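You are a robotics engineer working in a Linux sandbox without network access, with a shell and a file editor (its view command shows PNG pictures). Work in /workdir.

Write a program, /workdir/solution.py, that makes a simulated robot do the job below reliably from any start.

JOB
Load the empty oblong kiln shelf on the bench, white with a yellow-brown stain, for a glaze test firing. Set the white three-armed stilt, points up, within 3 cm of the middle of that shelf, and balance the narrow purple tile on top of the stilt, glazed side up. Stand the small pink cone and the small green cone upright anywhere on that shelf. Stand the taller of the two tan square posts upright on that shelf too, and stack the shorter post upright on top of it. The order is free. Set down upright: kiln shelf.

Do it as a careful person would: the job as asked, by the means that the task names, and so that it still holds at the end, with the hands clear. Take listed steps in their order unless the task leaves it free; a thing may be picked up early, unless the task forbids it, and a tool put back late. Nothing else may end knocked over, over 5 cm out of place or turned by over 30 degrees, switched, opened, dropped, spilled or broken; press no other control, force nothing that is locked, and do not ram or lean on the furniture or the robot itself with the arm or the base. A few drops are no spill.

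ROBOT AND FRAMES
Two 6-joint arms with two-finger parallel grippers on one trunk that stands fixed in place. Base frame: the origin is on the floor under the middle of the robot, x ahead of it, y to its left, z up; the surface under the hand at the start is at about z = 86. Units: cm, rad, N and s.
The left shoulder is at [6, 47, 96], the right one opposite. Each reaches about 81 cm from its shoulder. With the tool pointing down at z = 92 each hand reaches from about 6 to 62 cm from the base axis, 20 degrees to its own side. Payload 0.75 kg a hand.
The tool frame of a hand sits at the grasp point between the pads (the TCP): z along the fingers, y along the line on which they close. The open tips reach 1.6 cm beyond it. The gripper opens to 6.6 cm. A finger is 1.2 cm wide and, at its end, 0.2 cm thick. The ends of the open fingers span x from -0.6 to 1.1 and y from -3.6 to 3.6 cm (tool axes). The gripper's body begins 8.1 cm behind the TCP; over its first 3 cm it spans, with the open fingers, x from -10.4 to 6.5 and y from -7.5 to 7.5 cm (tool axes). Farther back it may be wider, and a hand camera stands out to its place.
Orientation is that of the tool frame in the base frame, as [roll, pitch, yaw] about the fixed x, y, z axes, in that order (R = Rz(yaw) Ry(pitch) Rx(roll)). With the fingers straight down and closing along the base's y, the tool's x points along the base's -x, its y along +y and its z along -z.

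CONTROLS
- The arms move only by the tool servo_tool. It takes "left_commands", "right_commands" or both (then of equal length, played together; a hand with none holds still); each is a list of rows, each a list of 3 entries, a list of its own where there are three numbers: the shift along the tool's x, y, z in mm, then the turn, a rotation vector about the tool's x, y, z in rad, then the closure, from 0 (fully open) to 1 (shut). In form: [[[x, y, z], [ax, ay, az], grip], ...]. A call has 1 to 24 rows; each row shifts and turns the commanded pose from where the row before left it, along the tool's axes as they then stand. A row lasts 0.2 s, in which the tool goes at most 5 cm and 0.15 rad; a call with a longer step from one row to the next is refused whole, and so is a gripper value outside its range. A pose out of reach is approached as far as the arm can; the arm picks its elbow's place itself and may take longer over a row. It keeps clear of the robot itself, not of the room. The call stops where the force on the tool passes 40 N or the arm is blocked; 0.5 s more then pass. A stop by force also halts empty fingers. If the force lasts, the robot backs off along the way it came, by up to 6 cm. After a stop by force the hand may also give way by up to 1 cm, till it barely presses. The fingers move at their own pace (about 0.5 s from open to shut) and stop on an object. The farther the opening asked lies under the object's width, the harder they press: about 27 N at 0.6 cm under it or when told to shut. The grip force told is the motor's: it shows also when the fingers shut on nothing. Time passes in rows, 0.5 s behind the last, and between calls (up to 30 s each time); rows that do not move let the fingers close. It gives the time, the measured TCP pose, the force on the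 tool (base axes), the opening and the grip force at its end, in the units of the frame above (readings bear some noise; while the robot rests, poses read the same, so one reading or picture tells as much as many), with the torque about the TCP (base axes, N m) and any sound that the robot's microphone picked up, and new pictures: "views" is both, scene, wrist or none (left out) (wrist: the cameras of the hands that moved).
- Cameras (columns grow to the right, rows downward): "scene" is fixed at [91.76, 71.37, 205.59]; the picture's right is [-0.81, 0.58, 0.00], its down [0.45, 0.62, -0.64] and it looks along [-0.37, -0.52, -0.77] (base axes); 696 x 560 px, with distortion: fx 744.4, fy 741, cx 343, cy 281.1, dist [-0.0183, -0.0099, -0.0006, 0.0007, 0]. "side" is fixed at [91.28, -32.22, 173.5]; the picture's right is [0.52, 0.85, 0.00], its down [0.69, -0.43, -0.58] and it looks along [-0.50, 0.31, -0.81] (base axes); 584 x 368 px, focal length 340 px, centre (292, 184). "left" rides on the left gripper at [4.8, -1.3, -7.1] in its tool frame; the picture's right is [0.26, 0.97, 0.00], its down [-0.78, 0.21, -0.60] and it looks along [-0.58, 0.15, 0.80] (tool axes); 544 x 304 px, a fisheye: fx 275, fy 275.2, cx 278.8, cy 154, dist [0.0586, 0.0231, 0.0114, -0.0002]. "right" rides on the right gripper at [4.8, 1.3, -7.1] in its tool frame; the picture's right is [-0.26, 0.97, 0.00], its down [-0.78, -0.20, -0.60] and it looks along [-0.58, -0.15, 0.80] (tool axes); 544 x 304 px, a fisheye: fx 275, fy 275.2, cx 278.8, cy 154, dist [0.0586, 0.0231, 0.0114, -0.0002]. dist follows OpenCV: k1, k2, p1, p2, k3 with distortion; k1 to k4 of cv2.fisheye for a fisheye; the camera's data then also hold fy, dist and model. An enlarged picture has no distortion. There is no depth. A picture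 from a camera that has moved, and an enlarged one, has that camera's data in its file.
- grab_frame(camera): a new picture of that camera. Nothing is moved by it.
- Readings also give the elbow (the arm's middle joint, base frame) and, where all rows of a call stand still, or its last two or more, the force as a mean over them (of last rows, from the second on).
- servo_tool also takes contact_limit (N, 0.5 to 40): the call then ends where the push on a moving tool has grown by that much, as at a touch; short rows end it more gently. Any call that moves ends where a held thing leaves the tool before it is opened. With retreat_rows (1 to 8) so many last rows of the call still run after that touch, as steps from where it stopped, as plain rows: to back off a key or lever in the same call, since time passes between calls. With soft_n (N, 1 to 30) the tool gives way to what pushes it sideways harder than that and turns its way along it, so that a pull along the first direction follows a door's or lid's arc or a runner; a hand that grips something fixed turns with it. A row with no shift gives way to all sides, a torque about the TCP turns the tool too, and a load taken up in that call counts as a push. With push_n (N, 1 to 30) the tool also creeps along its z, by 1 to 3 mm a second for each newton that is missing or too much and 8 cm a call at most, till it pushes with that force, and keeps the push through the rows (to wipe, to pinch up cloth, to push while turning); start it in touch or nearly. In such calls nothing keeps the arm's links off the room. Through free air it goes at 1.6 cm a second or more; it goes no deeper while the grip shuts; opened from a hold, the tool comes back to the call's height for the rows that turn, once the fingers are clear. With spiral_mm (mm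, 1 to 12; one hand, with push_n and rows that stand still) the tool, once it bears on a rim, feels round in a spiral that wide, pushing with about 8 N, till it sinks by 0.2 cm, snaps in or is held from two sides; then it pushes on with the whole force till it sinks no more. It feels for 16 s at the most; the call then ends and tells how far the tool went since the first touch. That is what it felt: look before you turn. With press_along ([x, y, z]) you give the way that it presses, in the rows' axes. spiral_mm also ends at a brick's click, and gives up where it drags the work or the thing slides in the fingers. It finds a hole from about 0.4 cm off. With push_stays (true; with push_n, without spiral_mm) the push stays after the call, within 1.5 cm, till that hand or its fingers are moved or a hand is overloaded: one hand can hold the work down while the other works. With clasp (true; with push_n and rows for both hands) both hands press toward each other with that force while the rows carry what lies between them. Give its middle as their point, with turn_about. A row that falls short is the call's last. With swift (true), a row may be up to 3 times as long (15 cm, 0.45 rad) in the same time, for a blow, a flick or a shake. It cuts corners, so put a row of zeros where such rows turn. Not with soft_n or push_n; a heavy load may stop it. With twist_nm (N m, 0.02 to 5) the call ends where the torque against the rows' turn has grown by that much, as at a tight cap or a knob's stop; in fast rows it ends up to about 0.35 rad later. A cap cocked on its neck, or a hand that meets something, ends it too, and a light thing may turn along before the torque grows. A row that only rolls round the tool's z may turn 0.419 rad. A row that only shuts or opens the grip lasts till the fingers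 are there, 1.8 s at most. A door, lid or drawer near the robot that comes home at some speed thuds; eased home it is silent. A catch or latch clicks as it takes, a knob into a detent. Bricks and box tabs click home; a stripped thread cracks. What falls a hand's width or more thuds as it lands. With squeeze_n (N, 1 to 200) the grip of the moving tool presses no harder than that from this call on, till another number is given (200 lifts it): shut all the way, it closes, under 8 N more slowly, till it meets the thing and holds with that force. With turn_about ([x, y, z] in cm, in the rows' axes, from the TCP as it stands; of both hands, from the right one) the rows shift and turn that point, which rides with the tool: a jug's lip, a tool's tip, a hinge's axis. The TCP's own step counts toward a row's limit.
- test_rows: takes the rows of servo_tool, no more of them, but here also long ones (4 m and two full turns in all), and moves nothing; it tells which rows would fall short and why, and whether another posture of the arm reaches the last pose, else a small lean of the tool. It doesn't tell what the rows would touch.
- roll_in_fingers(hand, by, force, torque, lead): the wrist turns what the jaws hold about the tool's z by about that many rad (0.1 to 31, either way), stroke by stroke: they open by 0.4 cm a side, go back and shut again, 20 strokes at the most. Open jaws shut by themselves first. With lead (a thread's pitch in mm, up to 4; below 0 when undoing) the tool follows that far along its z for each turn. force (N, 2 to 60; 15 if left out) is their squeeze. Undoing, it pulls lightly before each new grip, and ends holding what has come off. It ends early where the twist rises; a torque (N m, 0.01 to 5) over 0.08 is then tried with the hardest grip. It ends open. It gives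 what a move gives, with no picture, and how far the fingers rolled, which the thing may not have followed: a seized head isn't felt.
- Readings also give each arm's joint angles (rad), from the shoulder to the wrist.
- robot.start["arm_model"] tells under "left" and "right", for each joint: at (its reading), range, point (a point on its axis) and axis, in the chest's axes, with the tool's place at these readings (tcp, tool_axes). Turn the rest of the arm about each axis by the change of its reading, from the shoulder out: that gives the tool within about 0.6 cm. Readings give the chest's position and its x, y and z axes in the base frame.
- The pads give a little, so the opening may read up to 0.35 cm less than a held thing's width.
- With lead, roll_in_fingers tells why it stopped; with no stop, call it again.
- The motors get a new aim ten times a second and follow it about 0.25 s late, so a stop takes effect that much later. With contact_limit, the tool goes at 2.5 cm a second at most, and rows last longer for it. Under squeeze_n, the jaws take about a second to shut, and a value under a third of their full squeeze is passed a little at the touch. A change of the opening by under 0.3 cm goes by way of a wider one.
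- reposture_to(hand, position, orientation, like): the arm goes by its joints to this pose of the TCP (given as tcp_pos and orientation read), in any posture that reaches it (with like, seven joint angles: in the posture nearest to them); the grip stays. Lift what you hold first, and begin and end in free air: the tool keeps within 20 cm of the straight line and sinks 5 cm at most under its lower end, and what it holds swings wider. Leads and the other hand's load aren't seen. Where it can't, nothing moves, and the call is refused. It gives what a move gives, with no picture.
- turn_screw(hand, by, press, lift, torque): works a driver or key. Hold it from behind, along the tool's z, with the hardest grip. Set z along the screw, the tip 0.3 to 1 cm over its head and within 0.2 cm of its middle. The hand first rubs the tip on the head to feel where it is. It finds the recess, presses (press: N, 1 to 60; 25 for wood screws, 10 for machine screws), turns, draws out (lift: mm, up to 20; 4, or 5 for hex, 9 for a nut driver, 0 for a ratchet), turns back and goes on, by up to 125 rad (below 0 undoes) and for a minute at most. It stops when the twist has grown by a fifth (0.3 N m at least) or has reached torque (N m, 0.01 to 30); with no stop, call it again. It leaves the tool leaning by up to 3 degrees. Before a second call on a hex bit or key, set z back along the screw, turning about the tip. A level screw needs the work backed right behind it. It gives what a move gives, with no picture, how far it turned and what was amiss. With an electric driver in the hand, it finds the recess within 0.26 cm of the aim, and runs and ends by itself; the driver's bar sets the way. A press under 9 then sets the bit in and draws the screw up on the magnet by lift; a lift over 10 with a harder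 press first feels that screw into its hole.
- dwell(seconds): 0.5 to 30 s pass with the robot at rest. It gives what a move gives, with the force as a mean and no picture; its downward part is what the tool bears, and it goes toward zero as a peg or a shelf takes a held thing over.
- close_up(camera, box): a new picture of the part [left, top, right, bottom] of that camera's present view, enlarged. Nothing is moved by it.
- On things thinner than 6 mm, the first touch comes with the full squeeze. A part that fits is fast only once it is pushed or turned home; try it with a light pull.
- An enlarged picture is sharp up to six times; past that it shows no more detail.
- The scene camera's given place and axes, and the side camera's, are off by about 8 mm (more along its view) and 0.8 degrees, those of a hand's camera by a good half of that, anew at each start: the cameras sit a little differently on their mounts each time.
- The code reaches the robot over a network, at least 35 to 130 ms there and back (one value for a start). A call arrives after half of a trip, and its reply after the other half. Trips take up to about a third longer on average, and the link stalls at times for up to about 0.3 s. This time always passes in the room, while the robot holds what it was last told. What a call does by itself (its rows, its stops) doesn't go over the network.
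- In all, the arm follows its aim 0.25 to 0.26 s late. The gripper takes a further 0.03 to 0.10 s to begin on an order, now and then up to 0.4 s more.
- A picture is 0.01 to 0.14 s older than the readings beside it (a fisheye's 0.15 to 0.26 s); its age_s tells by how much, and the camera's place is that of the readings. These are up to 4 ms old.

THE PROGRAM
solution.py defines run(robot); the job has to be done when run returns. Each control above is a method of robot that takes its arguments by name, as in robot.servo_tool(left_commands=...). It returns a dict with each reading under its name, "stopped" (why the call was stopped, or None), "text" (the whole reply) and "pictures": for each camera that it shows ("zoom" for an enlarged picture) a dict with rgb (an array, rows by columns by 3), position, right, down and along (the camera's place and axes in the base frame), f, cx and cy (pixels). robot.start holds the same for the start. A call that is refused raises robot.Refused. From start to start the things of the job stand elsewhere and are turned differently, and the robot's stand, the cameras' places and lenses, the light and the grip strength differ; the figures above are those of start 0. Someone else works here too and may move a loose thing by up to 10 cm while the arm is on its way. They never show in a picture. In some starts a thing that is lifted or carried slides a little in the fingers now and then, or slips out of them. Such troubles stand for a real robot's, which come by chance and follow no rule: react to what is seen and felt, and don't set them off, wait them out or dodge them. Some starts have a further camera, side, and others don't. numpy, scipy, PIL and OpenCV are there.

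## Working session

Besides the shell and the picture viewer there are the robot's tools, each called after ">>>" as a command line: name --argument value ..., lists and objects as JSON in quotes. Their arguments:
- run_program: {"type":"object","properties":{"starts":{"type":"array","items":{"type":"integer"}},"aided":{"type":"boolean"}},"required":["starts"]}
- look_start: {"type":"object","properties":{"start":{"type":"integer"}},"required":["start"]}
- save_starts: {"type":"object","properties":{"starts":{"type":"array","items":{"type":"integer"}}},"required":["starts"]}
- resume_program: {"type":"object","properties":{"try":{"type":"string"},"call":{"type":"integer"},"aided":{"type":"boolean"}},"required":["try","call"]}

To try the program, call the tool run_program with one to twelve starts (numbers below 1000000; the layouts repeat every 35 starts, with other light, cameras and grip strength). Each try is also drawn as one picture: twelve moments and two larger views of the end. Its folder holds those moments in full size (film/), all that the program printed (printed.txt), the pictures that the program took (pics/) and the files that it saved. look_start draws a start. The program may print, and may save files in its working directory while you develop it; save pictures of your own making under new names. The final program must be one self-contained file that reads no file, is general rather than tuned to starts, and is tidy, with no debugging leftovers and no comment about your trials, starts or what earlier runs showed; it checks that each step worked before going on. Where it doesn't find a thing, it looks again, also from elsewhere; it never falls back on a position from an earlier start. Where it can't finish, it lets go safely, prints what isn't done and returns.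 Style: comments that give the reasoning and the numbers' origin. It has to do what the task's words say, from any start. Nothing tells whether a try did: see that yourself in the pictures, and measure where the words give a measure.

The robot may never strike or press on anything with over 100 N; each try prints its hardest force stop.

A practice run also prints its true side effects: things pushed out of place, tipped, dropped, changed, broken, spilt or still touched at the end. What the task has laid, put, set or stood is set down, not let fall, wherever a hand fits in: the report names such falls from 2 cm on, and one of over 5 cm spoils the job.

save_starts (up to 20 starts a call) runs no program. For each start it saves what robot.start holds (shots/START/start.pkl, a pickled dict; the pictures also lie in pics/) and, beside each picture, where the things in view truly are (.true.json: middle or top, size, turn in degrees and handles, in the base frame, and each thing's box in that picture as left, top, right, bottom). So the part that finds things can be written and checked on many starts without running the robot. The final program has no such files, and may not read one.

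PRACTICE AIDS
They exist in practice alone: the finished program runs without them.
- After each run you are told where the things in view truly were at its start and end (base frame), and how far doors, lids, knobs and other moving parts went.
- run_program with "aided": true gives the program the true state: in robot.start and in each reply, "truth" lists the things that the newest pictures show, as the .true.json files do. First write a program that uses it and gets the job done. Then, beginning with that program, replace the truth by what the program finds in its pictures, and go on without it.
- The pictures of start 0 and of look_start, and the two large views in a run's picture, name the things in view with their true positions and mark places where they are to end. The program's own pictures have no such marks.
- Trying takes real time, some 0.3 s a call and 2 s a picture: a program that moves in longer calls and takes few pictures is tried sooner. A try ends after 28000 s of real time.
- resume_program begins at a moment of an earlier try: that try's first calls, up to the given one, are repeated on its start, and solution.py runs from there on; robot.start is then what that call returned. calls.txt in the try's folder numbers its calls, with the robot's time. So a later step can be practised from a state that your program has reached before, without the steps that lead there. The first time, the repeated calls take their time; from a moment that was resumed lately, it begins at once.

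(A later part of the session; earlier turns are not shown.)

```bash
cd /workdir; cat dev/p8_world.py; cat dev/dbg.py
```

```text
# ---------------------------------------------------------------------------
# What is known of the bench
# ---------------------------------------------------------------------------

SUPPORT = {"tile": "stilt", "short post": "tall post"}
# The stilt's points are 4.85 cm apart, too far for the 1.9 cm tile, which therefore lies across the
# hub between them: square to one arm and 0.55 cm toward it, which leaves 0.6 cm to the nearest points.
SEATS = {"tile": np.array([flat_pose(0, 0, ARM_TOP + 0.12, k * 120 * DEG) @ flat_pose(0.55, 0, 0, np.pi / 2)
                           for k in range(3)]),
         "short post": flat_pose(0, 0, SHAPES["tall post"].height, 0)[None]}
# A right fit scores 0.75 to 1, or down to 0.4 in poor light, and a fit to anything else rarely above 0.55.
GONE, STILL_THERE, FOUND = 0.35, 0.55, 0.68


class World:
    """The poses of the shelf and the things, kept up to date from the cameras."""

    def __init__(self, robot):
        self.robot = robot
        self.shelf = self.scene_frame = self.wood_map = self.coat_map = self.clutter = None
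        # A lost thing keeps its last pose, so that the arms still keep clear of that place.
        self.things, self.lost = {}, set()

    def knows(self, name):
        return name in self.things and name not in self.lost

    def solids(self, *without):
        return [(SHAPES[name], frame) for name, frame in self.things.items() if name not in without]

    def on_shelf(self, points, margin=0.0):
        return (np.abs(apply(inverse(self.shelf), points)[..., :2]) < SHELF_HALF - margin).all(-1)

    def ground(self, points):
        """The height of the shelf or the bench under the points."""
        return np.where(self.on_shelf(points), SHELF_Z, BENCH_Z)

    def at_rest(self, name, frame):
        """How a thing that is free in about that pose will stand or lie on what is under it."""
        rest = max([UPRIGHT] + FALLEN[name], key=lambda each: each[2, :3] @ frame[2, :3] + 0.1 * each[2, 2])
        x, y, _ = middle = apply(frame, SHAPES[name].core.mean(0) * (rest is not UPRIGHT))
        z = self.ground(middle)
        if self.knows(SUPPORT.get(name)):
            seat = (self.things[SUPPORT[name]] @ SEATS[name][0])[:3, 3]
            z = seat[2] if np.linalg.norm((middle - seat)[:2]) < 2 and middle[2] > seat[2] - 0.7 else z
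        turn = frame @ inverse(rest)
        return flat_pose(x, y, z, np.arctan2(turn[1, 0] - turn[0, 1], turn[0, 0] + turn[1, 1])) @ rest

    def places(self, name, middle, radius=13):
        """Points round the middle at which the thing could stand; it may have been moved by 10 cm."""
        x, y = np.round(middle[:2])
        grid = plane_grid(max(x - radius, 18), x + radius, y - radius, y + radius, BENCH_Z, 0.5).reshape(-1, 3)
        grid[:, 2] = self.ground(grid)
        if self.knows(SUPPORT.get(name)):
            x, y, z = (self.things[SUPPORT[name]] @ SEATS[name][0])[:3, 3]
            grid = np.vstack([grid, plane_grid(x - 2.5, x + 2.6, y - 2.5, y + 2.6, z, 0.5).reshape(-1, 3)])
        return grid[np.linalg.norm(grid[:, :2] - middle[:2], axis=1) < radius]

    def set_tone(self, view):
        """Sets the wood's tone in this view, from the wood and the shelf's coat that it shows."""
        wood = self.wood_map.points[::10, ::10][self.wood_map.known[::10, ::10]]
        coat = apply(self.shelf, self.coat_map.points[::10, ::10].reshape(-1, 3))
        points = np.vstack([wood, coat])
        pixels = view.project(points)
        values = tones(sample(view.smooth, pixels[None])[0])
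        values[len(wood):] -= [0.34, -0.125, -0.16]
        away = np.linalg.norm(points - view.frame[:3, 3], axis=1)
        seen = view.shows(pixels) & ((points - view.frame[:3, 3]) @ view.frame[:3, 2] > 2)
        near = seen & (away < away[seen].min(initial=1e3) + 30)
        view.wood = np.median(values[near], 0) if near.any() else tones(np.median(view.rgb, (0, 1)))

    def scene(self, middle=None, radius=14):
        """The scene camera's picture, or its close-up round a point; None if that is out of view."""
        if middle is None:
            view = View(self.robot.grab_frame(camera="scene")["pictures"]["scene"])
        else:
            whole = View(self.robot.start["pictures"]["scene"])
            whole.frame = self.scene_frame
            centre, half = whole.project(middle), int(radius * whole.pixels_per_cm(middle))
            if not whole.shows(centre):
                return None
            corner = np.clip(centre - half, 0, whole.size - 2 * half).astype(int)
            reply = self.robot.close_up(camera="scene", box=[*corner.tolist(), *(corner + 2 * half).tolist()])
            view = View(reply["pictures"]["zoom"])
        view.frame = self.scene_frame
        self.set_tone(view)
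        return view

    def sharp_scene(self):
        """The scene camera's whole view at three times its plain sharpness."""
        whole = View(self.robot.grab_frame(camera="scene")["pictures"]["scene"])
        size = (whole.size * 0.345).astype(int)
        corners = [((whole.size - size) * share).astype(int) for share in itertools.product((0, 0.5, 1), repeat=2)]
        return stitch(whole, [View(self.robot.close_up(
            camera="scene", box=[*corner.tolist(), *(corner + size).tolist()])["pictures"]["zoom"])
            for corner in corners])

    def map_bench(self):
        """Finds the shelf and the things, and maps the markings of bench and shelf."""
        view = self.sharp_scene()
        rough = find_shelf(view)
        if rough is None:
            raise Trouble("the shelf is not in sight")
        self.shelf, share = fit_shelf(view, rough, level=True)
        if share < 0.4:
            raise Trouble("the shelf's border does not show")
        self.scene_frame, view.wood = view.frame, wood_tone(view)
        self.search_everywhere(view)
        free = view.usable & ~self.covered(view)
        bench, wood = free & ~grow(silhouette(view, SHAPES["shelf"], self.shelf), 4), bare_wood(view)
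        # Nothing else lies on the shelf, on the things, or before the bench's edge at x = 23.5.
        clear = view.shows(view.project(Clutter.GRID), view.usable & (wood | ~bench))
        self.clutter = Clutter(clear | self.on_shelf(Clutter.GRID, -1) | (Clutter.GRID[..., 0] < 27))
        self.wood_map = PlaneMap(view, np.eye(4), (24, 100, -80, 80), BENCH_Z, bench & wood)
        self.coat_map = PlaneMap(view, self.shelf, (-23.8, 23.8, -11.7, 11.7), SHELF_HEIGHT, free)

    def covered(self, view):
        mask = np.zeros(view.usable.shape, np.uint8)
        for shape, frame in self.solids():
            silhouette(view, shape, frame, mask)
        return grow(mask, 4)

    def look(self, arm, held=None):
        """A view from the hand. Where the maps tell its place, that corrects the arm's calibration."""
        view = arm.picture()
        believed, usable = view.frame, view.usable
        if held is not None:
            view.usable = usable & ~grow(silhouette(view, SHAPES[held.name], arm.tool() @ inverse(held.grasp.tool)), 8)
        surfaces = [(self.wood_map, np.eye(4), lambda v: v.usable & ~self.covered(v)
                     & ~grow(silhouette(v, SHAPES["shelf"], self.shelf), 4)),
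                    (self.coat_map, self.shelf, lambda v: v.usable & ~self.covered(v))]
        # Before the first sighting the camera may be 5 cm and 7 degrees off, later hardly at all.
        for share in ([1, 0.6, 0.4, 0.2][min(len(arm.sightings), 3)], 0.7):
            covariance = locate_camera(view, surfaces, self.shelf, self.solids(),
                                       share * np.array([2, 2, 1, 0.05, 0.05, 0.05]))
            if covariance is not None:
                break
        if covariance is not None and arm.mount is not None:
            # The camera's uncertain turn also shifts the tool, which lies some way before it.
            tool = view.frame @ inverse(arm.mount)
            lever = np.eye(6)
            lever[:3, 3:] = np.cross(np.eye(3), tool[:3, 3] - view.frame[:3, 3]).T
            arm.calibrate(tool, lever @ covariance @ lever.T)
            believed = arm.tool() @ arm.mount
        view.frame = believed
        self.set_tone(view)
        view.usable = usable
        return view

    def note(self, name, frame):
        self.things[name] = frame
        self.lost.discard(name)

    def search(self, view, name, places, rests, carried=()):
        """Looks for a thing at those places, lying in one of those ways; tells whether it is there."""
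        others = self.solids(name, *self.lost) + list(carried)
        fits = []
        for rest in rests:
            fits += [fit_thing(view, name, guess, others) for guess in guesses(view, name, rest, places, 5)]
            if any(fit.quality > 0.9 and fit.share > 0.7 for fit in fits):
                break
        for fit in sorted((fit for fit in fits if fit.share > 0.4), key=lambda fit: -fit.quality)[:2]:
            fit = best_fit(view, name, fit.frame, others)
            middle = apply(fit.frame, SHAPES[name].core).mean(0)
            taken = any(shape.distance(apply(inverse(other), middle)) < 0.2 for shape, other in others)
            if fit.quality > FOUND and fit.share > 0.4 and not taken:
                self.note(name, self.foot_first(name, fit.frame))
                return True
        return False

    def foot_first(self, name, frame):
        """A post's ends look alike. One that has fallen over has its foot at the end where it stood."""
        if "post" not in name or name not in self.things or frame[2, 2] > 0.5:
            return frame
        reverse = frame @ pose(rot([np.pi, 0, 0]), SHAPES[name].height * UP)
        return min(frame, reverse, key=lambda each: np.linalg.norm((each - self.things[name])[:2, 3]))

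    def search_everywhere(self, view):
        """For what is missing: first in the strip before the shelves, and the tall things first, which
        may hide others."""
        for anywhere, name in itertools.product((False, True), ("tall post", "short post", *THINGS[:4])):
            if not self.knows(name):
                places = self.places(name, np.array([40, 0]), 75)
                self.search(view, name, places[anywhere | (places[:, 0] < 52) & (places[:, 2] == BENCH_Z)], [UPRIGHT])

    def refresh(self, view, name, finest=0.0, carried=()):
        """Checks a thing, and looks round for it if it is not in its place. Tells whether it was seen.

        Its pose is corrected, unless by less than `finest` cm, which a distant camera can't judge.
        """
        known, others = self.things[name], self.solids(name, *self.lost) + list(carried)
        fit, settled = best_fit(view, name, known, others), self.at_rest(name, known)
        if displacement(name, settled, known) > 0.05:
            fit = better(fit, [best_fit(view, name, settled, others)], 0.0)
        if fit.share > 0.3 and fit.quality > (STILL_THERE if self.knows(name) else FOUND):
            self.note(name, fit.frame if displacement(name, fit.frame, known) >= finest else known)
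            return True
        if fit.share <= 0.3 and self.knows(name):
            return False
        # The sliver that shows of a half hidden thing is no proof that it has gone.
        if fit.quality < GONE and fit.share > 0.45:
            self.lost.add(name)
        return self.search(view, name, self.places(name, known[:3, 3]), [UPRIGHT] + FALLEN[name], carried)

    def loaded(self, name):
        """Whether this thing carries the one that belongs on it."""
        return any(self.knows(load) and np.linalg.norm((self.things[load] - self.things[name])[:2, 3]) < 2.5
                   and (self.things[load] - self.things[name])[2, 3] > 0.6
                   for load in SUPPORT if SUPPORT[load] == name)

    def done(self, name):
        """Whether a thing stands where the job wants it."""
        if not self.knows(name) or self.things[name][2, 2] < np.cos(5 * DEG):
            return False
        place = self.things[name][:3, 3]
        if name in SUPPORT:
            support = SUPPORT[name]
            return (self.done(support) and self.loaded(support)
                    and np.linalg.norm((place - self.things[support][:3, 3])[:2]) < 1.2)
        if name == "stilt":
            # The middle of its outline is 0.6 cm off its hub, and that too must be within the 3 cm.
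            return np.linalg.norm((place - self.shelf[:3, 3])[:2]) < 2.2
        return self.on_shelf(place, 2.2) and abs(place[2] - SHELF_Z) < 0.5

    def survey(self):
        """Checks everything with the scene camera, close up where the plain picture leaves a doubt."""
        view = self.scene()
        self.follow_shelf(view)
        for name in sorted(self.things, key=lambda name: -self.things[name][2, 3]):
            known = self.things[name]
            fit = fit_thing(view, name, known, self.solids(name, *self.lost))
            sure = fit.quality > 0.8 and displacement(name, fit.frame, known) < 0.6
            if not (self.knows(name) and (sure or self.loaded(name))):
                near = self.scene(known[:3, 3] + 2 * UP)
                if near is not None:
                    self.refresh(near, name, 0.4)
        self.search_everywhere(view)

    def follow_shelf(self, view):
        """If the shelf has been pushed, moves it, and what is on it, to its new place."""
        frame, share = fit_shelf(view, self.shelf, self.solids())
        rough = find_shelf(view) if share < 0.5 else None
        if rough is not None:
            # The search knows no difference between the shelf's two ends; the map does.
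            flipped = abs(wrap(yaw_of(rough) - yaw_of(self.shelf))) > np.pi / 2
            frame, share = fit_shelf(view, rough @ flat_pose(0, 0, 0, np.pi * flipped), self.solids())
        if share >= 0.5 and displacement("shelf", frame, self.shelf) > 0.5:
            for name, thing in list(self.things.items()):
                if self.on_shelf(thing[:3, 3]):
                    self.things[name] = frame @ inverse(self.shelf) @ thing
            self.shelf = frame


def displacement(name, frame, other):
    """The farthest that any corner of the thing lies from its place in the other pose."""
    corners = SHAPES[name].corners
    return np.linalg.norm(apply(frame, corners) - apply(other, corners), axis=1).max()




# ======== development logging (not part of the final program) ========
import pickle, time, traceback, os
_LOG = open('log.txt', 'w'); _T0 = time.time(); _S = dict(t=0.0, truth={}, n=0, calls=0, pics=0, job=None)
_NAMES = {'kiln stilt': 'stilt', 'liner tile': 'tile', 'firing cone': 'pink cone', 'guard cone': 'green cone', 'kiln post': 'tall post', 'short kiln post': 'short post', 'half kiln shelf': 'shelf'}
np.set_printoptions(precision=2, suppress=True, linewidth=200)
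def log(*a):
    print('%6.1f' % _S['t'], *a, file=_LOG, flush=True)
class _Spy:
    def __init__(self, robot): self.r = robot; self.start = robot.start; self.Refused = robot.Refused; self.see(robot.start)
    def see(self, r):
        _S['t'] = r.get('time_s', _S['t'])
        for t in r.get('truth') or []:
            if t['name'] in _NAMES and 'centre' in t:
                n = _NAMES[t['name']]; c = np.array(t.get('centre', t.get('top'))); old = _S['truth'].get(n)
                if old is None or np.abs(c - old[0]).max() > 0.15 or abs(t.get('yaw', 0) - old[1]) > 2:
                    log('      TRUTH', n, c, 'y%s t%s' % (t.get('yaw'), t.get('tilt')), 'foot', t['foot_top_z'][0])
                    _S['truth'][n] = (c, t.get('yaw', 0))
    def __getattr__(self, k):
        def f(**kw):
            r = getattr(self.r, k)(**kw); _S['calls'] += 1; _S['pics'] += len(r.get('pictures') or {}); self.see(r)
            if r.get('stopped') or 'out of reach' in r['text'] or 'sound' in r['text'].lower():
                log('  CALL', _S['calls'], k, r.get('stopped'), '|', ' | '.join(l for l in r['text'].split('\n') if not l.startswith(('left_', 'right_', 'chest', 'time', 'left joints', 'right joints')))[:500])
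            return r
        return f
def _wrap(obj, name, after):
    old = getattr(obj, name) if not isinstance(obj, dict) else obj[name]
    def new(*a, **k):
        t = time.process_time(); r = old(*a, **k); after(r, time.process_time() - t, *a, **k); return r
    if isinstance(obj, dict): obj[name] = new
    else: setattr(obj, name, new)
def _draw(view, shape, frame, im, col):
    p = view.project(apply(frame, shape.points[shape.visible(apply(inverse(frame), view.frame[:3, 3]))]))
    for q in p.clip(-1e4, 1e4): cv2.circle(im, (int(q[0] * 8), int(q[1] * 8)), 6, col, -1, cv2.LINE_AA, 3)
def _keep(view, tag):
    job = _S['job']; _S['n'] += 1
    d = dict(rgb=cv2.imencode('.png', view.rgb.clip(0, 255).astype(np.uint8))[1], usable=np.packbits(view.usable), frame=view.frame, focal=view.focal, centre=view.centre, lens=view.lens, dist=view.dist, wood=view.wood,
             things=dict(job.world.things), shelf=job.world.shelf, tag=tag, call=_S['calls'],
             held=None if job.held is None else (job.held.name, job.in_hand(), job.held.arm.tool()))
    pickle.dump(d, open('v%03d.pkl' % _S['n'], 'wb')); return 'v%03d' % _S['n']
def _pp(f): return '(%.2f %.2f %.2f y%.0f%s)' % (*f[:3, 3], yaw_of(f) / DEG, '' if f[2, 2] > 0.9999 else ' t%.1f' % (np.arccos(min(f[2, 2], 1)) / DEG))
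_oc = Arm.calibrate
def _cal(self, tool, cov):
    d = difference(tool, self.tool()); _oc(self, tool, cov)
    _S['cal'] = 'was off %s %s deg sd %.2f' % (d[:3], d[3:] / DEG, np.sqrt(np.trace(cov[:3, :3])))
Arm.calibrate = _cal
_wrap(World, 'look', lambda v, t, w, arm, *a: log('  look', arm.name, _keep(v, 'look'), 'c%d' % _S['calls'], _S.pop('cal', 'NOT LOCATED'), '' if arm.mount is not None else 'NO MOUNT'))
_wrap(World, 'scene', lambda v, t, w, *a: v is not None and log('  scene', _keep(v, 'scene'), 'c%d' % _S['calls'], *a))
_wrap(World, 'map_bench', lambda r, t, w: log('map %.0fs' % t, 'shelf', _pp(w.shelf), *[n + _pp(f) for n, f in w.things.items()]))
_wrap(World, 'search', lambda r, t, w, v, n, *a: log('   search', n, r and _pp(w.things[n]), '%.1fs' % t))
_ofit = fit_thing
def fit_thing(view, name, frame, *a, **k):
    r = _ofit(view, name, frame, *a, **k)
    if k.get('reaches') == (): _S['unmoved'] = r[1]
    else: _S['fit'] = max(_S.get('fit', (0, 0)), (r[1], r[2]))
    return r
_obf = best_fit
def best_fit(*a):
    r = _obf(*a); _S.setdefault('bf', r); return r
_ochk = World.refresh
def _chk(self, view, name, *a, **k):
    old = self.things[name]; _S.pop('bf', None); r = _ochk(self, view, name, *a, **k); new = self.things[name]; d = difference(new, old)
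    if r or _S['bf'].share > 0.3: log('   check', name, r, 'q%.2f s%.2f' % _S['bf'][1:], d[:3], d[3:] / DEG, 'LOST' * (name in self.lost))
    return r
World.refresh = _chk
_owh = Job.refit_held
def _wh(self, view):
    _S.pop('fit', None); old = self.held.grasp.tool; _owh(self, view); new = self.held.grasp.tool; P = pose(np.eye(3), PINCH)
    d = difference(inverse(P) @ inverse(new) @ old @ P, np.eye(4))
    log('   in hand q%.2f s%.2f' % _S['fit'], 'u%.2f' % _S['unmoved'], d[:3], d[3:] / DEG, 'gap', self.held.arm.gap, _pp(self.in_hand()))
Job.refit_held = _wh
_wrap(Job, 'watch', lambda *a: _S.pop('fit', None))
_omv = Arm.move
def _mv(self, tool, *a, **k):
    c = _S['calls']; _S['first'] = None; _omv(self, tool, *a, **k)
    log('  move', self.name, apply(tool, PINCH), 'first', _S.get('first'), 'miss', self.miss(tool), '%.1f deg' % (np.linalg.norm(difference(tool, self.tool())[3:]) / DEG), 'calls', _S['calls'] - c, 'lead', (self.lead * 1000).round())
Arm.move = _mv
_ofo = Arm.follow
def _fo(self, path, speed, rest=0):
    _ofo(self, path, speed, rest)
    if 8 < speed < 15: log('  follow', self.name, speed, 'miss', self.miss(self.tool(path[-1])), 'q', self.q)
    else: _S['first'] = self.miss(self.tool(path[-1]))
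Arm.follow = _fo
_wrap(Arm, 'open_to', lambda r, t, arm, g: log('  gap', g, '->', arm.gap, 'c%d' % _S['calls']))
_wrap(globals(), 'plan_thing', lambda p, t, w, arms, n, *m: log('PLAN' if n in w.things else ' replan', n, '%.1f' % p.cost, '%.0fs' % t, *([] if p.goal is None else [p.arm.name, n in w.things and _pp(w.things[n]), '->', _pp(p.goal), 'lean %.0f' % (np.arcsin(-p.grasp.tool[2, 0]) / DEG), 'at', apply(p.grasp.tool, PINCH), 'c%d' % _S['calls']])))
_wrap(Job, 'hunt', lambda r, t, j, n: log('HUNTED', n, j.world.knows(n)))
_wrap(Arm, 'get_in_step', lambda r, t, a: log('  sync', a.name, 'c%d' % _S['calls'], ((a.chain.backward(a.told) - a.q) * 1000).round()))
_oinit = Job.__init__
def _init(self, robot): _S['job'] = self; _oinit(self, robot)
Job.__init__ = _init
_otr = Trouble.__init__
def _tr(self, *a): log('TROUBLE', *a, 'c%d' % _S['calls']); _otr(self, *a)
Trouble.__init__ = _tr
_S['joints'] = []
_opl = Arm.play
def _pl(self, postures, rest):
    q0 = self.q.copy(); _opl(self, postures, rest)
    _S['joints'].append(dict(arm=self.name, aim=self.chain.backward(self.told), q=self.q.copy(), q0=q0, goal=np.array(postures[-1]), way=self.way.copy(), lead=self.lead.copy(), rest=rest, n=len(postures), load=self.load, held=_S['job'].held and _S['job'].held.name, z=apply(self.tool(), PINCH)[2], t=_S['t']))
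Arm.play = _pl
_run = run
def run(robot):
    try: _run(_Spy(robot))
    except Exception:
        log(traceback.format_exc()); print(traceback.format_exc()[-700:])
    w = _S['job'].world; pickle.dump(_S['joints'], open('joints.pkl', 'wb'))
    if w.shelf is not None: log('END shelf', _pp(w.shelf), *[n + _pp(f) for n, f in w.things.items()])
    print('sim %.0f real %.0f cpu %.0f calls %d pics %d' % (_S['t'], time.time() - _T0, time.process_time(), _S['calls'], _S['pics']))
```

```bash
cd /workdir; cat dev/p9_plan.py
```

```text
# ---------------------------------------------------------------------------
# Planning. Every choice has a cost, about 1 for a mild drawback and infinite for what can't be done.
# ---------------------------------------------------------------------------

Grasp = namedtuple("Grasp", "tool width")                   # the tool's pose in the thing's frame
Plan = namedtuple("Plan", "cost arm name grasp goal")
# How the fingers lean against a thing's own vertical; the steep ones serve for one that has fallen over.
LEANS = np.array([-35, -25, -12, 0, 10, 20, 28, 35, 41, 46, 50]) * DEG
STEEP_LEANS = np.array([-115, -100, -85, -70, -60, -52, -44, 56, 65, 75, 90, 105, 120]) * DEG
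# How far each finger stands off the thing on the way in, and after letting go.
ROOM_TO_PICK, ROOM_TO_LEAVE = 0.8, 0.45
BENCH_SOLID = Shape([box(-50, 150, -150, 150, -20, 0)], spacing=50)
SHELF_SOLID = Shape([box(-25, 25, -12.5, 12.5, 0, SHELF_HEIGHT)], spacing=0.6)
# How high things are carried: the hand strays by 0.3 cm, and a post may slide down in it by 2 cm.
# Other things, which a touch would upset, are passed higher still.
LIFT, EXTRA_LIFT = 2.3, 0.8


@functools.cache
def grasps(name):
    """The ways to hold an upright thing: tool poses in its frame, widths and costs."""
    if name == "stilt":
        # By an arm. Holding it far out puts the hub beyond the fingers, which adds reach.
        holds = [(*rot([0, 0, k * 120 * DEG])[:2, 0] * r, 0.3, k * 120 * DEG + turn, 1.2, cost)
                 for k in range(3) for r, cost in ((2.1, 0), (2.7, 0.2)) for turn in (0, np.pi)]
    elif name == "tile":
        # Off the middle, the fingers miss the stilt's points, but the tile's weight twists them.
        holds = [(x, 0, 0.3, turn, 1.9, (x / 4) ** 2) for x in np.arange(-4.8, 4.9, 1.2) for turn in (0, np.pi)]
    elif "cone" in name:
        # By the plate, as the spike would snap.
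        holds = [(0, 0, 0.2, k * np.pi / 2, 3.4 if k % 2 else 2.6, 0.2 * (k % 2)) for k in range(4)]
    else:
        # Not below the centre of mass, so that the post hangs straight, with a good length to slide.
        shape = SHAPES[name]
        holds = [(0, 0, max(shape.height / 2, shape.height - 4), k * np.pi / 2, 2 * shape.corners[:, 0].max(), 0) for k in range(4)]
    tools, widths, costs = [], [], []
    for (x, y, z, heading, width, cost), lean in itertools.product(holds, [*LEANS, *STEEP_LEANS] if FALLEN[name] else LEANS):
        # Leaning lowers one end of the fingertips' edges.
        pinch, turn = [x, y, max(z, 0.2 + 0.48 * min(abs(np.sin(lean)), 0.77))], tool_turn(heading, lean)
        tools.append(pose(turn, pinch - turn @ PINCH))
        widths.append(round(width, 1))
        costs.append(cost)
    return np.array(tools), np.array(widths), np.array(costs)


def opening(width, room):
    return round(min(width + 2 * room, OPEN), 1)


def withdrawn(name, frames, tools):
    """The tool drawn off the thing, half back along the fingers and half upward, till it is well above."""
    top = (frames[..., 2, :3] @ SHAPES[name].corners.T).max(-1) + frames[..., 2, 3]
    way = UP - tools[..., :3, 2]
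    rise = np.maximum(top + 2.5 - (tools[..., :3, :3] @ PINCH + tools[..., :3, 3])[..., 2], 5.5)
    return poses(tools[..., :3, :3], tools[..., :3, 3] + way * (rise / way[..., 2])[..., None])


def posture_cost(arm, q):
    """Keeps off the joints' ends, off a straight wrist, where the rolls swing wildly, and off a straight
    elbow: below 0.7 rad its friction reads as a force of 40 N and stops the arm."""
    waist, shoulder, elbow, forearm, wrist, roll = np.moveaxis(q, -1, 0)
    inside = ((q > arm.chain.limits[:, 0] + 0.1) & (q < arm.chain.limits[:, 1] - 0.1)).all(-1)
    fine = inside & (np.abs(waist) < 2) & (elbow > 0.68) & (elbow < 2.8) & (np.abs(forearm) < 2.2) & (wrist > 0.25)
    cost = (np.interp(elbow, [0.68, 0.8, 1.15], [7, 1.5, 0]) + np.interp(wrist, [0.25, 0.6], [1.5, 0])
            + 0.3 * forearm ** 2 + 0.1 * roll ** 2)
    # Where something has gone wrong once, another posture is likelier to do.
    cost += 3 * sum(np.abs(q - mishap).max(-1) < 0.15 for mishap in arm.mishaps)
    return np.where(fine, cost, np.inf)


def pose_cost(arm, tools):
    """The cost of picking or putting with the tool so. Leaning too far, a camera housing meets the bench."""
    lean = np.arctan2(-tools[..., 2, 0], -tools[..., 2, 2])
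    fine = (lean > -46 * DEG) & (lean < 57 * DEG) & (np.abs(tools[..., 2, 1]) < 0.4)
    costs = np.full(lean.shape, np.inf)
    costs[fine] = 0.5 * ((lean[fine] - 0.1) / 0.6) ** 2 + posture_cost(arm, arm.posture(tools[fine]))
    return costs


def gap_between(shape, frames, solids):
    """For each of the shape's poses, roughly the least distance to the solids, up to 4 cm."""
    gaps = np.full(len(frames), 4.0)
    for other, frame in solids:
        relative = inverse(frame) @ frames
        turn, place = relative[:, :3, :3], relative[:, None, :3, 3]
        near = shape.distance((other.middle - place) @ turn)[:, 0] < other.radius + gaps
        if near.any():
            turn, place = turn[near], place[near]
            gaps[near] = np.min([gaps[near], other.distance(shape.skin @ turn.transpose(0, 2, 1) + place).min(1),
                                 shape.distance((other.skin - place) @ turn).min(1)], 0)
    return gaps


def room(arm, tools, gap, solids, own=3):
    """For each pose of the tool, the least distance of hand and forearm to the solids and the arm itself."""
    hand = hand_shape(gap)
    gaps = gap_between(hand, tools, solids)
    _, elbow, wrist = arm.chain.forward(arm.posture(tools) + arm.offsets)
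    shoulder = np.broadcast_to(arm.chain.shoulder, elbow.shape)

    def along(a, b, last=1.0):
        return apply(arm.base, a[:, None] + np.linspace(0, last, 9)[:, None] * (b - a)[:, None])

    forearm = along(elbow, wrist)
    for shape, frame in solids:
        gaps = np.minimum(gaps, shape.distance(apply(inverse(frame), forearm)).min(1) - 3.2)
    # The arm's own parts as rows of balls: the foot, the upper arm and the forearm short of the wrist.
    # Their places are exactly known, so room there counts `own` times as much.
    for balls, radius in ((along(shoulder - 12 * UP, shoulder), 7.5), (along(shoulder, elbow), 4.5),
                          (along(elbow, wrist, 0.64), 2.2)):
        local = (balls - tools[:, None, :3, 3]) @ tools[:, :3, :3]
        gaps = np.minimum(gaps, own * (hand.distance(local).min(1) - radius))
    return gaps


def tightness(gaps):
    return np.where(gaps > 0.3, np.interp(gaps, [0.3, 0.8, 2.5], [3, 1, 0]), np.inf)


def grounds(world):
    return [(BENCH_SOLID, flat_pose(0, 0, BENCH_Z, 0)), (SHELF_SOLID, world.shelf)]


def clutter(world):
    return [(world.clutter, np.eye(4))]


def access_cost(world, arm, name, frames, tools, gap):
    """The cost of the hand's way between holding the thing in each pose and being drawn off it."""
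    # Fingertips that hold a thing very low may touch the ground with it.
    spare = 0.0 if name in world.things else 0.35
    away = withdrawn(name, frames, tools)
    cost = np.where(np.isfinite(posture_cost(arm, arm.posture(away))), 0.0, np.inf)
    for share in (0, 0.2, 0.5, 1):
        some = np.isfinite(cost)
        stage = tools[some] + share * (away[some] - tools[some])
        cost[some] = np.maximum(cost[some], tightness(room(arm, stage, gap, world.solids(name))))
        if share in (0, 1):
            cost[some] += np.where(gap_between(hand_shape(gap), stage, grounds(world)) > -spare, 0, np.inf)
            # What passes for clutter may be only a stain or a shadow, so it does not rule a way out.
            cost[some] += 3 * (gap_between(hand_shape(gap), stage, clutter(world)) < 0.5)
    return cost


def pick_costs(world, arm, name):
    """What each grasp costs where the thing now is."""
    tools, widths, costs = grasps(name)
    frame = world.things[name]
    costs = costs + pose_cost(arm, frame @ tools)
    for width in np.unique(widths):
        some = np.isfinite(costs) & (widths == width)
        if some.any():
            costs[some] += access_cost(world, arm, name, frame, frame @ tools[some],
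                                       opening(width, ROOM_TO_PICK))
    return costs


def on_support(name, goal):
    return name in SUPPORT and goal[2, 3] > SHELF_Z + 0.5 and goal[2, 2] > 0.9


def hover_height(name, goal):
    """How high over its goal a thing arrives."""
    return LIFT + EXTRA_LIFT * on_support(name, goal)


def reach_costs(arm, goals, tools):
    """The cost of the arm's posture for each goal (rows) and grasp (columns)."""
    placed = goals[:, None] @ tools
    placed[..., 2, 3] += 1.0
    return pose_cost(arm, placed)


def all_turns(name, frames, costs):
    """The poses with all their look-alikes, which differ in where a given hold puts the hand."""
    count = SHAPES[name].symmetry
    alike = poses(turns(2, np.arange(count) * 2 * np.pi / count), np.zeros(3))
    return (frames[:, None] @ alike).reshape(-1, 4, 4), np.repeat(costs, count)


def spread_out(world, name, points, yaws):
    """Poses at those points that leave room round the thing, and the cost of their crowding."""
    nearest = np.full(len(points), 20.0)
    for shape, frame in world.solids(name):
        nearest = np.minimum(nearest, np.linalg.norm(points[:, None, :2] - apply(frame, shape.skin)[:, :2], axis=-1).min(1))
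    free = nearest - np.linalg.norm(SHAPES[name].corners[:, :2], axis=1).max()
    frames = poses(turns(2, yaws), points[free > 1.5, None]).reshape(-1, 4, 4)
    return frames, np.repeat(np.interp(free[free > 1.5], [1.5, 4, 9], [3, 1, 0]), len(yaws))


def goals_for(world, name):
    """The poses in which a thing may end, and their costs."""
    if name in SUPPORT:
        frames = world.things[SUPPORT[name]] @ SEATS[name]
        return frames, np.zeros(len(frames))
    yaws = np.arange(0, 360 / SHAPES[name].symmetry, 15) * DEG
    if name == "stilt":
        # Up to 1.6 of the 3 cm allowed may be spent on reach; the rest is left for errors.
        spots = np.vstack([[0, 0, SHELF_HEIGHT], ring(0.8, SHELF_HEIGHT, 8), ring(1.6, SHELF_HEIGHT, 12)])
        frames, costs = spread_out(world, name, apply(world.shelf, spots), yaws)
        return frames, costs + 0.6 * ((frames[:, :2, 3] - world.shelf[:2, 3]) ** 2).sum(1)
    # Well inside the rim, and outside the circle that the tile may sweep round the middle.
    spots = plane_grid(-21, 21.1, -8.75, 8.8, SHELF_HEIGHT, 1.75).reshape(-1, 3)
    frames, costs = spread_out(world, name, apply(world.shelf, spots[np.abs(spots[:, 0]) > 12]), yaws)
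    local = np.abs(apply(inverse(world.shelf), frames[:, :3, 3]))
    costs += np.interp((SHELF_HALF - local[:, :2]).min(1), [3.5, 5.5], [0.5, 0])
    return frames, costs + np.interp(local[:, 0], [12, 16], [1, 0])


def follow_up_costs(world, arms, name, goals):
    """For each goal of the stilt or the tall post, the cost of then setting its load on it."""
    load = next((load for load in SUPPORT if SUPPORT[load] == name), None)
    if load is None:
        return np.zeros(len(goals))
    (tools, widths, plain), (seats, _) = grasps(load), all_turns(load, SEATS[load], 0)
    fit = tightness(gap_between(hand_shape(opening(widths[0], ROOM_TO_LEAVE)), (seats[:, None] @ tools).reshape(-1, 4, 4),
                                [(SHAPES[name], UPRIGHT)])).reshape(len(seats), -1)
    best = np.full(len(goals), 30.0)
    for arm in arms:
        # A grasp that can't be had now can still be had by setting the load down on the way.
        costs = np.minimum(pick_costs(world, arm, load), plain + 6) if world.knows(load) else plain
        for seat, tight in zip(seats, fit):
            some = np.isfinite(tight + costs)
            best = np.minimum(best, (reach_costs(arm, goals @ seat, tools[some]) + (tight + costs)[some]).min(1))
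    return best - best.min()


def level_routes(start, end):
    """The thing's poses, about 1.5 cm or 8 degrees apart, along the straight way and along bows beside it."""
    a, b = start[:3, 3], end[:3, 3]
    length = np.linalg.norm((b - a)[:2])
    across = np.cross(UP, b - a) / (length + 1e-6)
    turn = wrap(yaw_of(end @ inverse(start)))
    bows = [(0, 0)] + list(itertools.product((-8, 8, -16, 16), (0, -0.7, 0.7))) * int(length > 8)
    # The roll joint may allow only the long way round.
    for total in (turn, turn - 2 * np.pi * np.sign(turn)):
        tilt = rotvec(rot([0, 0, -total]) @ end[:3, :3] @ start[:3, :3].T)
        share = np.linspace(0, 1, int(max(length / 1.3, np.hypot(total, np.linalg.norm(tilt)) / 0.14)) + 3)
        turned = turns(2, total * share) @ Rotation.from_rotvec(np.outer(share, tilt)).as_matrix() @ start[:3, :3]
        for width, skew in bows:
            aside = width * (np.sin(np.pi * share) + skew / 2 * np.sin(2 * np.pi * share))
            yield poses(turned, a + np.outer(share, b - a) + np.outer(aside, across))


def drivable(arm, q):
    """Whether the arm can go along those postures without stretching more than at their ends."""
    return (q[:, 2].min() > min(q[[0, -1], 2].min(), 0.8) - 0.04 and q[:, 4].min() > 0.2
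            and np.abs(np.diff(q, axis=0)).max() < 0.5
            and ((q > arm.chain.limits[:, 0] + 0.06) & (q < arm.chain.limits[:, 1] - 0.06)).all())


def margins(frames, end_gaps, margin):
    """The room that a path must keep: the margin, or less near its ends, which are as tight as they are.

    The gaps have a row for each end and a column for each kind of obstacle.
    """
    away = np.linalg.norm(frames[:, None, :2, 3] - frames[[0, -1], :2, 3], axis=-1, keepdims=True)
    return np.minimum((end_gaps - 0.15 + 0.08 * away).min(1), margin)


def carry_path(world, arm, name, grasp, start, goal):
    """The postures that carry a lifted thing to just over its goal, and what that way costs.

    It keeps as low as all else allows, so that a thing that slips has little way to fall.
    """
    end, shape = shifted(goal, hover_height(name, goal) * UP), SHAPES[name]
    solids = world.solids(name) + grounds(world)

    def gaps(frames):
        tools, sagged = frames @ grasp.tool, poses(frames[:, :3, :3], frames[:, :3, 3] - EXTRA_LIFT * UP)
        known = [gap_between(shape, frames, solids), gap_between(shape, sagged, world.solids(name)),
                 room(arm, tools, grasp.width, solids)]
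        # The clutter's height has a centimetre to spare in it.
        raised = poses(frames[:, :3, :3], frames[:, :3, 3] + 1.0 * UP)
        unknown = [gap_between(shape, raised, clutter(world)),
                   gap_between(hand_shape(grasp.width), raised @ grasp.tool, clutter(world))]
        return np.c_[np.min(known, 0), np.min(unknown, 0)]

    end_gaps, best = gaps(np.array([start, end])), (None, np.inf)
    for frames in level_routes(start, end):
        run = np.r_[0, np.cumsum(np.linalg.norm(np.diff(frames[:, :2, 3], axis=0), axis=1))]
        detour = 0.04 * (run[-1] - np.linalg.norm((end - start)[:2, 3]))
        if detour > best[1] - 0.3 or not drivable(arm, arm.posture(frames @ grasp.tool)):
            continue
        need, blocked = margins(frames, end_gaps, LIFT - 0.15), np.ones(len(frames), bool)
        for height in BENCH_Z + LIFT + np.array([0, 1.2, 2.2, 3.4, 4.6, 6, 7.5, 9.6, 11.5, 13.6, 16, 19, 23]):
            if blocked.any():
                frames[blocked, 2, 3] = height
                blocked[blocked] = (gaps(frames[blocked]) < need[blocked]).any(1)
        # Steps in height become steep ramps, and the ends are joined straight up and down.
        frames[[0, -1], 2, 3] = start[2, 3], end[2, 3]
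        frames[:, 2, 3] = (frames[:, 2, 3] - 2 * np.abs(run - run[:, None])).max(1)
        frames = np.concatenate([np.linspace(start, frames[0], 4), frames[1:-1], np.linspace(frames[-1], end, 4)])
        q = arm.posture(frames @ grasp.tool)
        over = (frames[:, 2, 3] - SHELF_Z - LIFT).clip(0)
        cost = detour + 0.012 * over.sum() + 0.15 * max(over.max() - over[[0, -1]].max(), 0)
        if not blocked.any() and cost < best[1] and drivable(arm, q):
            best = (q, cost)
    return best


def best_put(world, arm, name, start, holds, goals):
    """The cheapest plan to take a lifted thing from the start to one of the goals with one of the holds."""
    (tools, widths, hold_costs), (frames, goal_costs) = holds, all_turns(name, *goals)
    usable = np.isfinite(hold_costs)
    tools, widths, hold_costs = tools[usable], widths[usable], hold_costs[usable]
    way = np.linalg.norm(frames[:, :3, 3] - start[:3, 3], axis=1)
    costs = (goal_costs + 0.03 * way)[:, None] + hold_costs + reach_costs(arm, frames, tools)
    order = np.argsort(costs, axis=None)[:min(np.isfinite(costs).sum(), 1500)]
    best, tried = Plan(np.inf, arm, name, None, None), np.zeros(len(tools))
    # Collisions are dear to test, so the choices are tested in batches, the cheapest first.
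    for first in range(0, len(order), 150):
        goal, hold = np.unravel_index(order[first:first + 150], costs.shape)
        total = costs[goal, hold]
        if total[0] > best.cost - 0.5:
            break
        for width in np.unique(widths[hold]):
            some = widths[hold] == width
            total[some] += access_cost(world, arm, name, frames[goal[some]], frames[goal[some]] @ tools[hold[some]],
                                       opening(width, ROOM_TO_LEAVE))
        for i in np.argsort(total):
            # A hold that has been tried twice would do little better with another goal.
            if total[i] < best.cost - 0.5 and tried[hold[i]] < max(2, 8 // len(tools)) and tried.sum() < 12:
                tried[hold[i]] += 1
                grasp = Grasp(tools[hold[i]], widths[hold[i]])
                cost = total[i] + carry_path(world, arm, name, grasp, start, frames[goal[i]])[1]
                if cost < best.cost:
                    best = Plan(cost, arm, name, grasp, frames[goal[i]])
    return best


def plan_move(world, arms, name, goals):
    """The cheapest plan for a thing that is yet to be picked up."""
    tools, widths, _ = grasps(name)
    start = shifted(world.things[name], LIFT * UP)
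    return min((best_put(world, arm, name, start, (tools, widths, pick_costs(world, arm, name)), goals)
                for arm in arms), key=lambda plan: plan.cost)


def final_goals(world, arms, name, start):
    frames, costs = goals_for(world, name)
    if "cone" in name and start[2, 2] < 0.5:
        # The hand can't turn a fallen cone all the way up. Let go on an edge of its plate and leaning
        # by 30 degrees, half of what would tip it, the cone rights itself.
        tilts = np.array([lying(SHAPES[name], (0.58 * x, 0.58 * y, -1)) for x, y in ((1, 0), (-1, 0), (0, 1), (0, -1))])
        return (frames[::5, None] @ tilts).reshape(-1, 4, 4), np.repeat(costs[::5], 4)
    return frames, costs + follow_up_costs(world, arms, name, frames)


def spare_goals(world, name, start):
    """Poses on free bench before the shelves, where a thing can wait for another grasp.

    One that has fallen over may also stay on its side, and only be turned.
    """
    size = SHAPES[name].radius
    points = plane_grid(25.5 + size / 2, 50 - size, -48, 48, BENCH_Z, 4).reshape(-1, 3)
    points = points[(world.clutter.distance(points) > size + 2) & ~world.on_shelf(points, -size - 2)]
    frames, costs = spread_out(world, name, points, np.arange(0, 360 / SHAPES[name].symmetry, 30) * DEG)
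    if start[2, 2] < 0.5 and FALLEN[name]:
        flat, crowding = spread_out(world, name, points, np.arange(0, 360, 45) * DEG)
        rest = max(FALLEN[name], key=lambda frame: frame[2, :3] @ start[2, :3])
        frames, costs = np.concatenate([frames, flat @ rest]), np.r_[costs, crowding + 3]
    return frames, costs


def relay_goals(world, arms, name, start, goals):
    """The spare poses, each with the cost of going on from there to one of the goals."""
    frames, costs = spare_goals(world, name, start)
    (tools, _, plain), (ends, end_costs) = grasps(name), all_turns(name, *goals)
    onward = np.full(len(frames), np.inf)
    for arm in arms:
        finish = (reach_costs(arm, ends, tools) + end_costs[:, None]).min(0) + plain
        some = np.argsort(finish)[:30]
        onward = np.minimum(onward, (reach_costs(arm, frames, tools[some]) + finish[some]).min(1))
    return frames, costs + onward


def plan_thing(world, arms, name, start, move):
    """A plan that takes the thing to its goal or, if that is much dearer, to a place on the way.

    `move` gives the cheapest plan for some goals.
    """
    if name in SUPPORT and not world.done(SUPPORT[name]):
        return move(spare_goals(world, name, start))
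    goals = final_goals(world, arms, name, start)
    plan = move(goals)
    if plan.cost > 8 and len(goals[0]):
        relay = move(relay_goals(world, arms, name, start, goals))
        if relay.cost < plan.cost:
            later = copy.copy(world)
            later.things = {**world.things, name: relay.goal}
            if plan_move(later, arms, name, goals).cost + 4 < plan.cost:
                return relay
    return plan


def between(first, last):
    return np.linspace(first, last, int(np.abs(last - first).max() / 0.04) + 2)


def ways_up(arm, q):
    """Ways to raise the hand from a posture, the plainest first."""
    tool = arm.tool(q)
    # Swinging the shoulder back works from any posture, but it also moves the hand outward.
    ways = [q[None]] + [between(q, q - angle * np.eye(6)[1]) for angle in (0.12, 0.25, 0.45)]
    for way, length in itertools.product((UP - tool[:3, 2], UP, -tool[:3, 2]), (7, 14)):
        line = arm.posture(np.linspace(tool, shifted(tool, length * way / np.linalg.norm(way)), 10))
        ways += [line] * bool(drivable(arm, line))
    return ways


def free_path(world, arm, goal):
    """Postures, leg by leg, that take the empty hand to the goal posture; None if all ways are shut."""
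    solids = world.solids() + grounds(world) + clutter(world)
    outs, ins = ways_up(arm, arm.q), ways_up(arm, goal)
    # A way that lacks some of the 3 cm of room, or a little near a tight end, is the last resort.
    best = (0.55, None)
    for first, last in sorted(itertools.product(range(len(outs)), range(len(ins))), key=sum):
        legs = [outs[first], between(outs[first][-1], ins[last][-1]), ins[last][::-1]]
        tools = arm.tool(np.concatenate(legs))
        gaps = room(arm, tools, round(arm.gap, 1), solids, own=10)[:, None]
        need = margins(tools, gaps[[0, -1]], 3.0)
        lack = ((need - gaps) / np.maximum(need, 0.5)).max()
        if lack < best[0]:
            best = (lack, [leg for leg in legs if len(leg) > 1])
        if lack <= 0:
            break
    return best[1]


def viewpoint(world, arms, point, earlier):
    """The arm and posture that best see the point, from another side than the earlier cameras' places."""
    turn = tool_turn(np.arange(0, 360, 30)[:, None] * DEG, np.array([0, 20, 40]) * DEG).reshape(-1, 3, 3)
    # A point here in the tool frame shows between the open fingers, 24 cm from the camera.
    tools = poses(turn, point - turn @ [-5, 0, 15])
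    best = (np.inf, None, None)
    for arm in arms:
        q, eyes = arm.posture(tools), (tools @ arm.given_mount)[:, :3, 3]
        cost = posture_cost(arm, q) + tightness(room(arm, tools, OPEN, world.solids() + grounds(world)) - 1.5)
        cost += 5 * np.array([hidden_by(world.solids(*world.lost), eye, point[None] + UP)[0] for eye in eyes])
        cost += 0.2 * (eyes[:, 2].max() - eyes[:, 2])
        for other in earlier:
            cost += 3 * (np.linalg.norm(eyes - other, axis=1) < 15)
        if cost.min() < best[0]:
            best = (cost.min(), arm, q[cost.argmin()])
    return best[1:]
```

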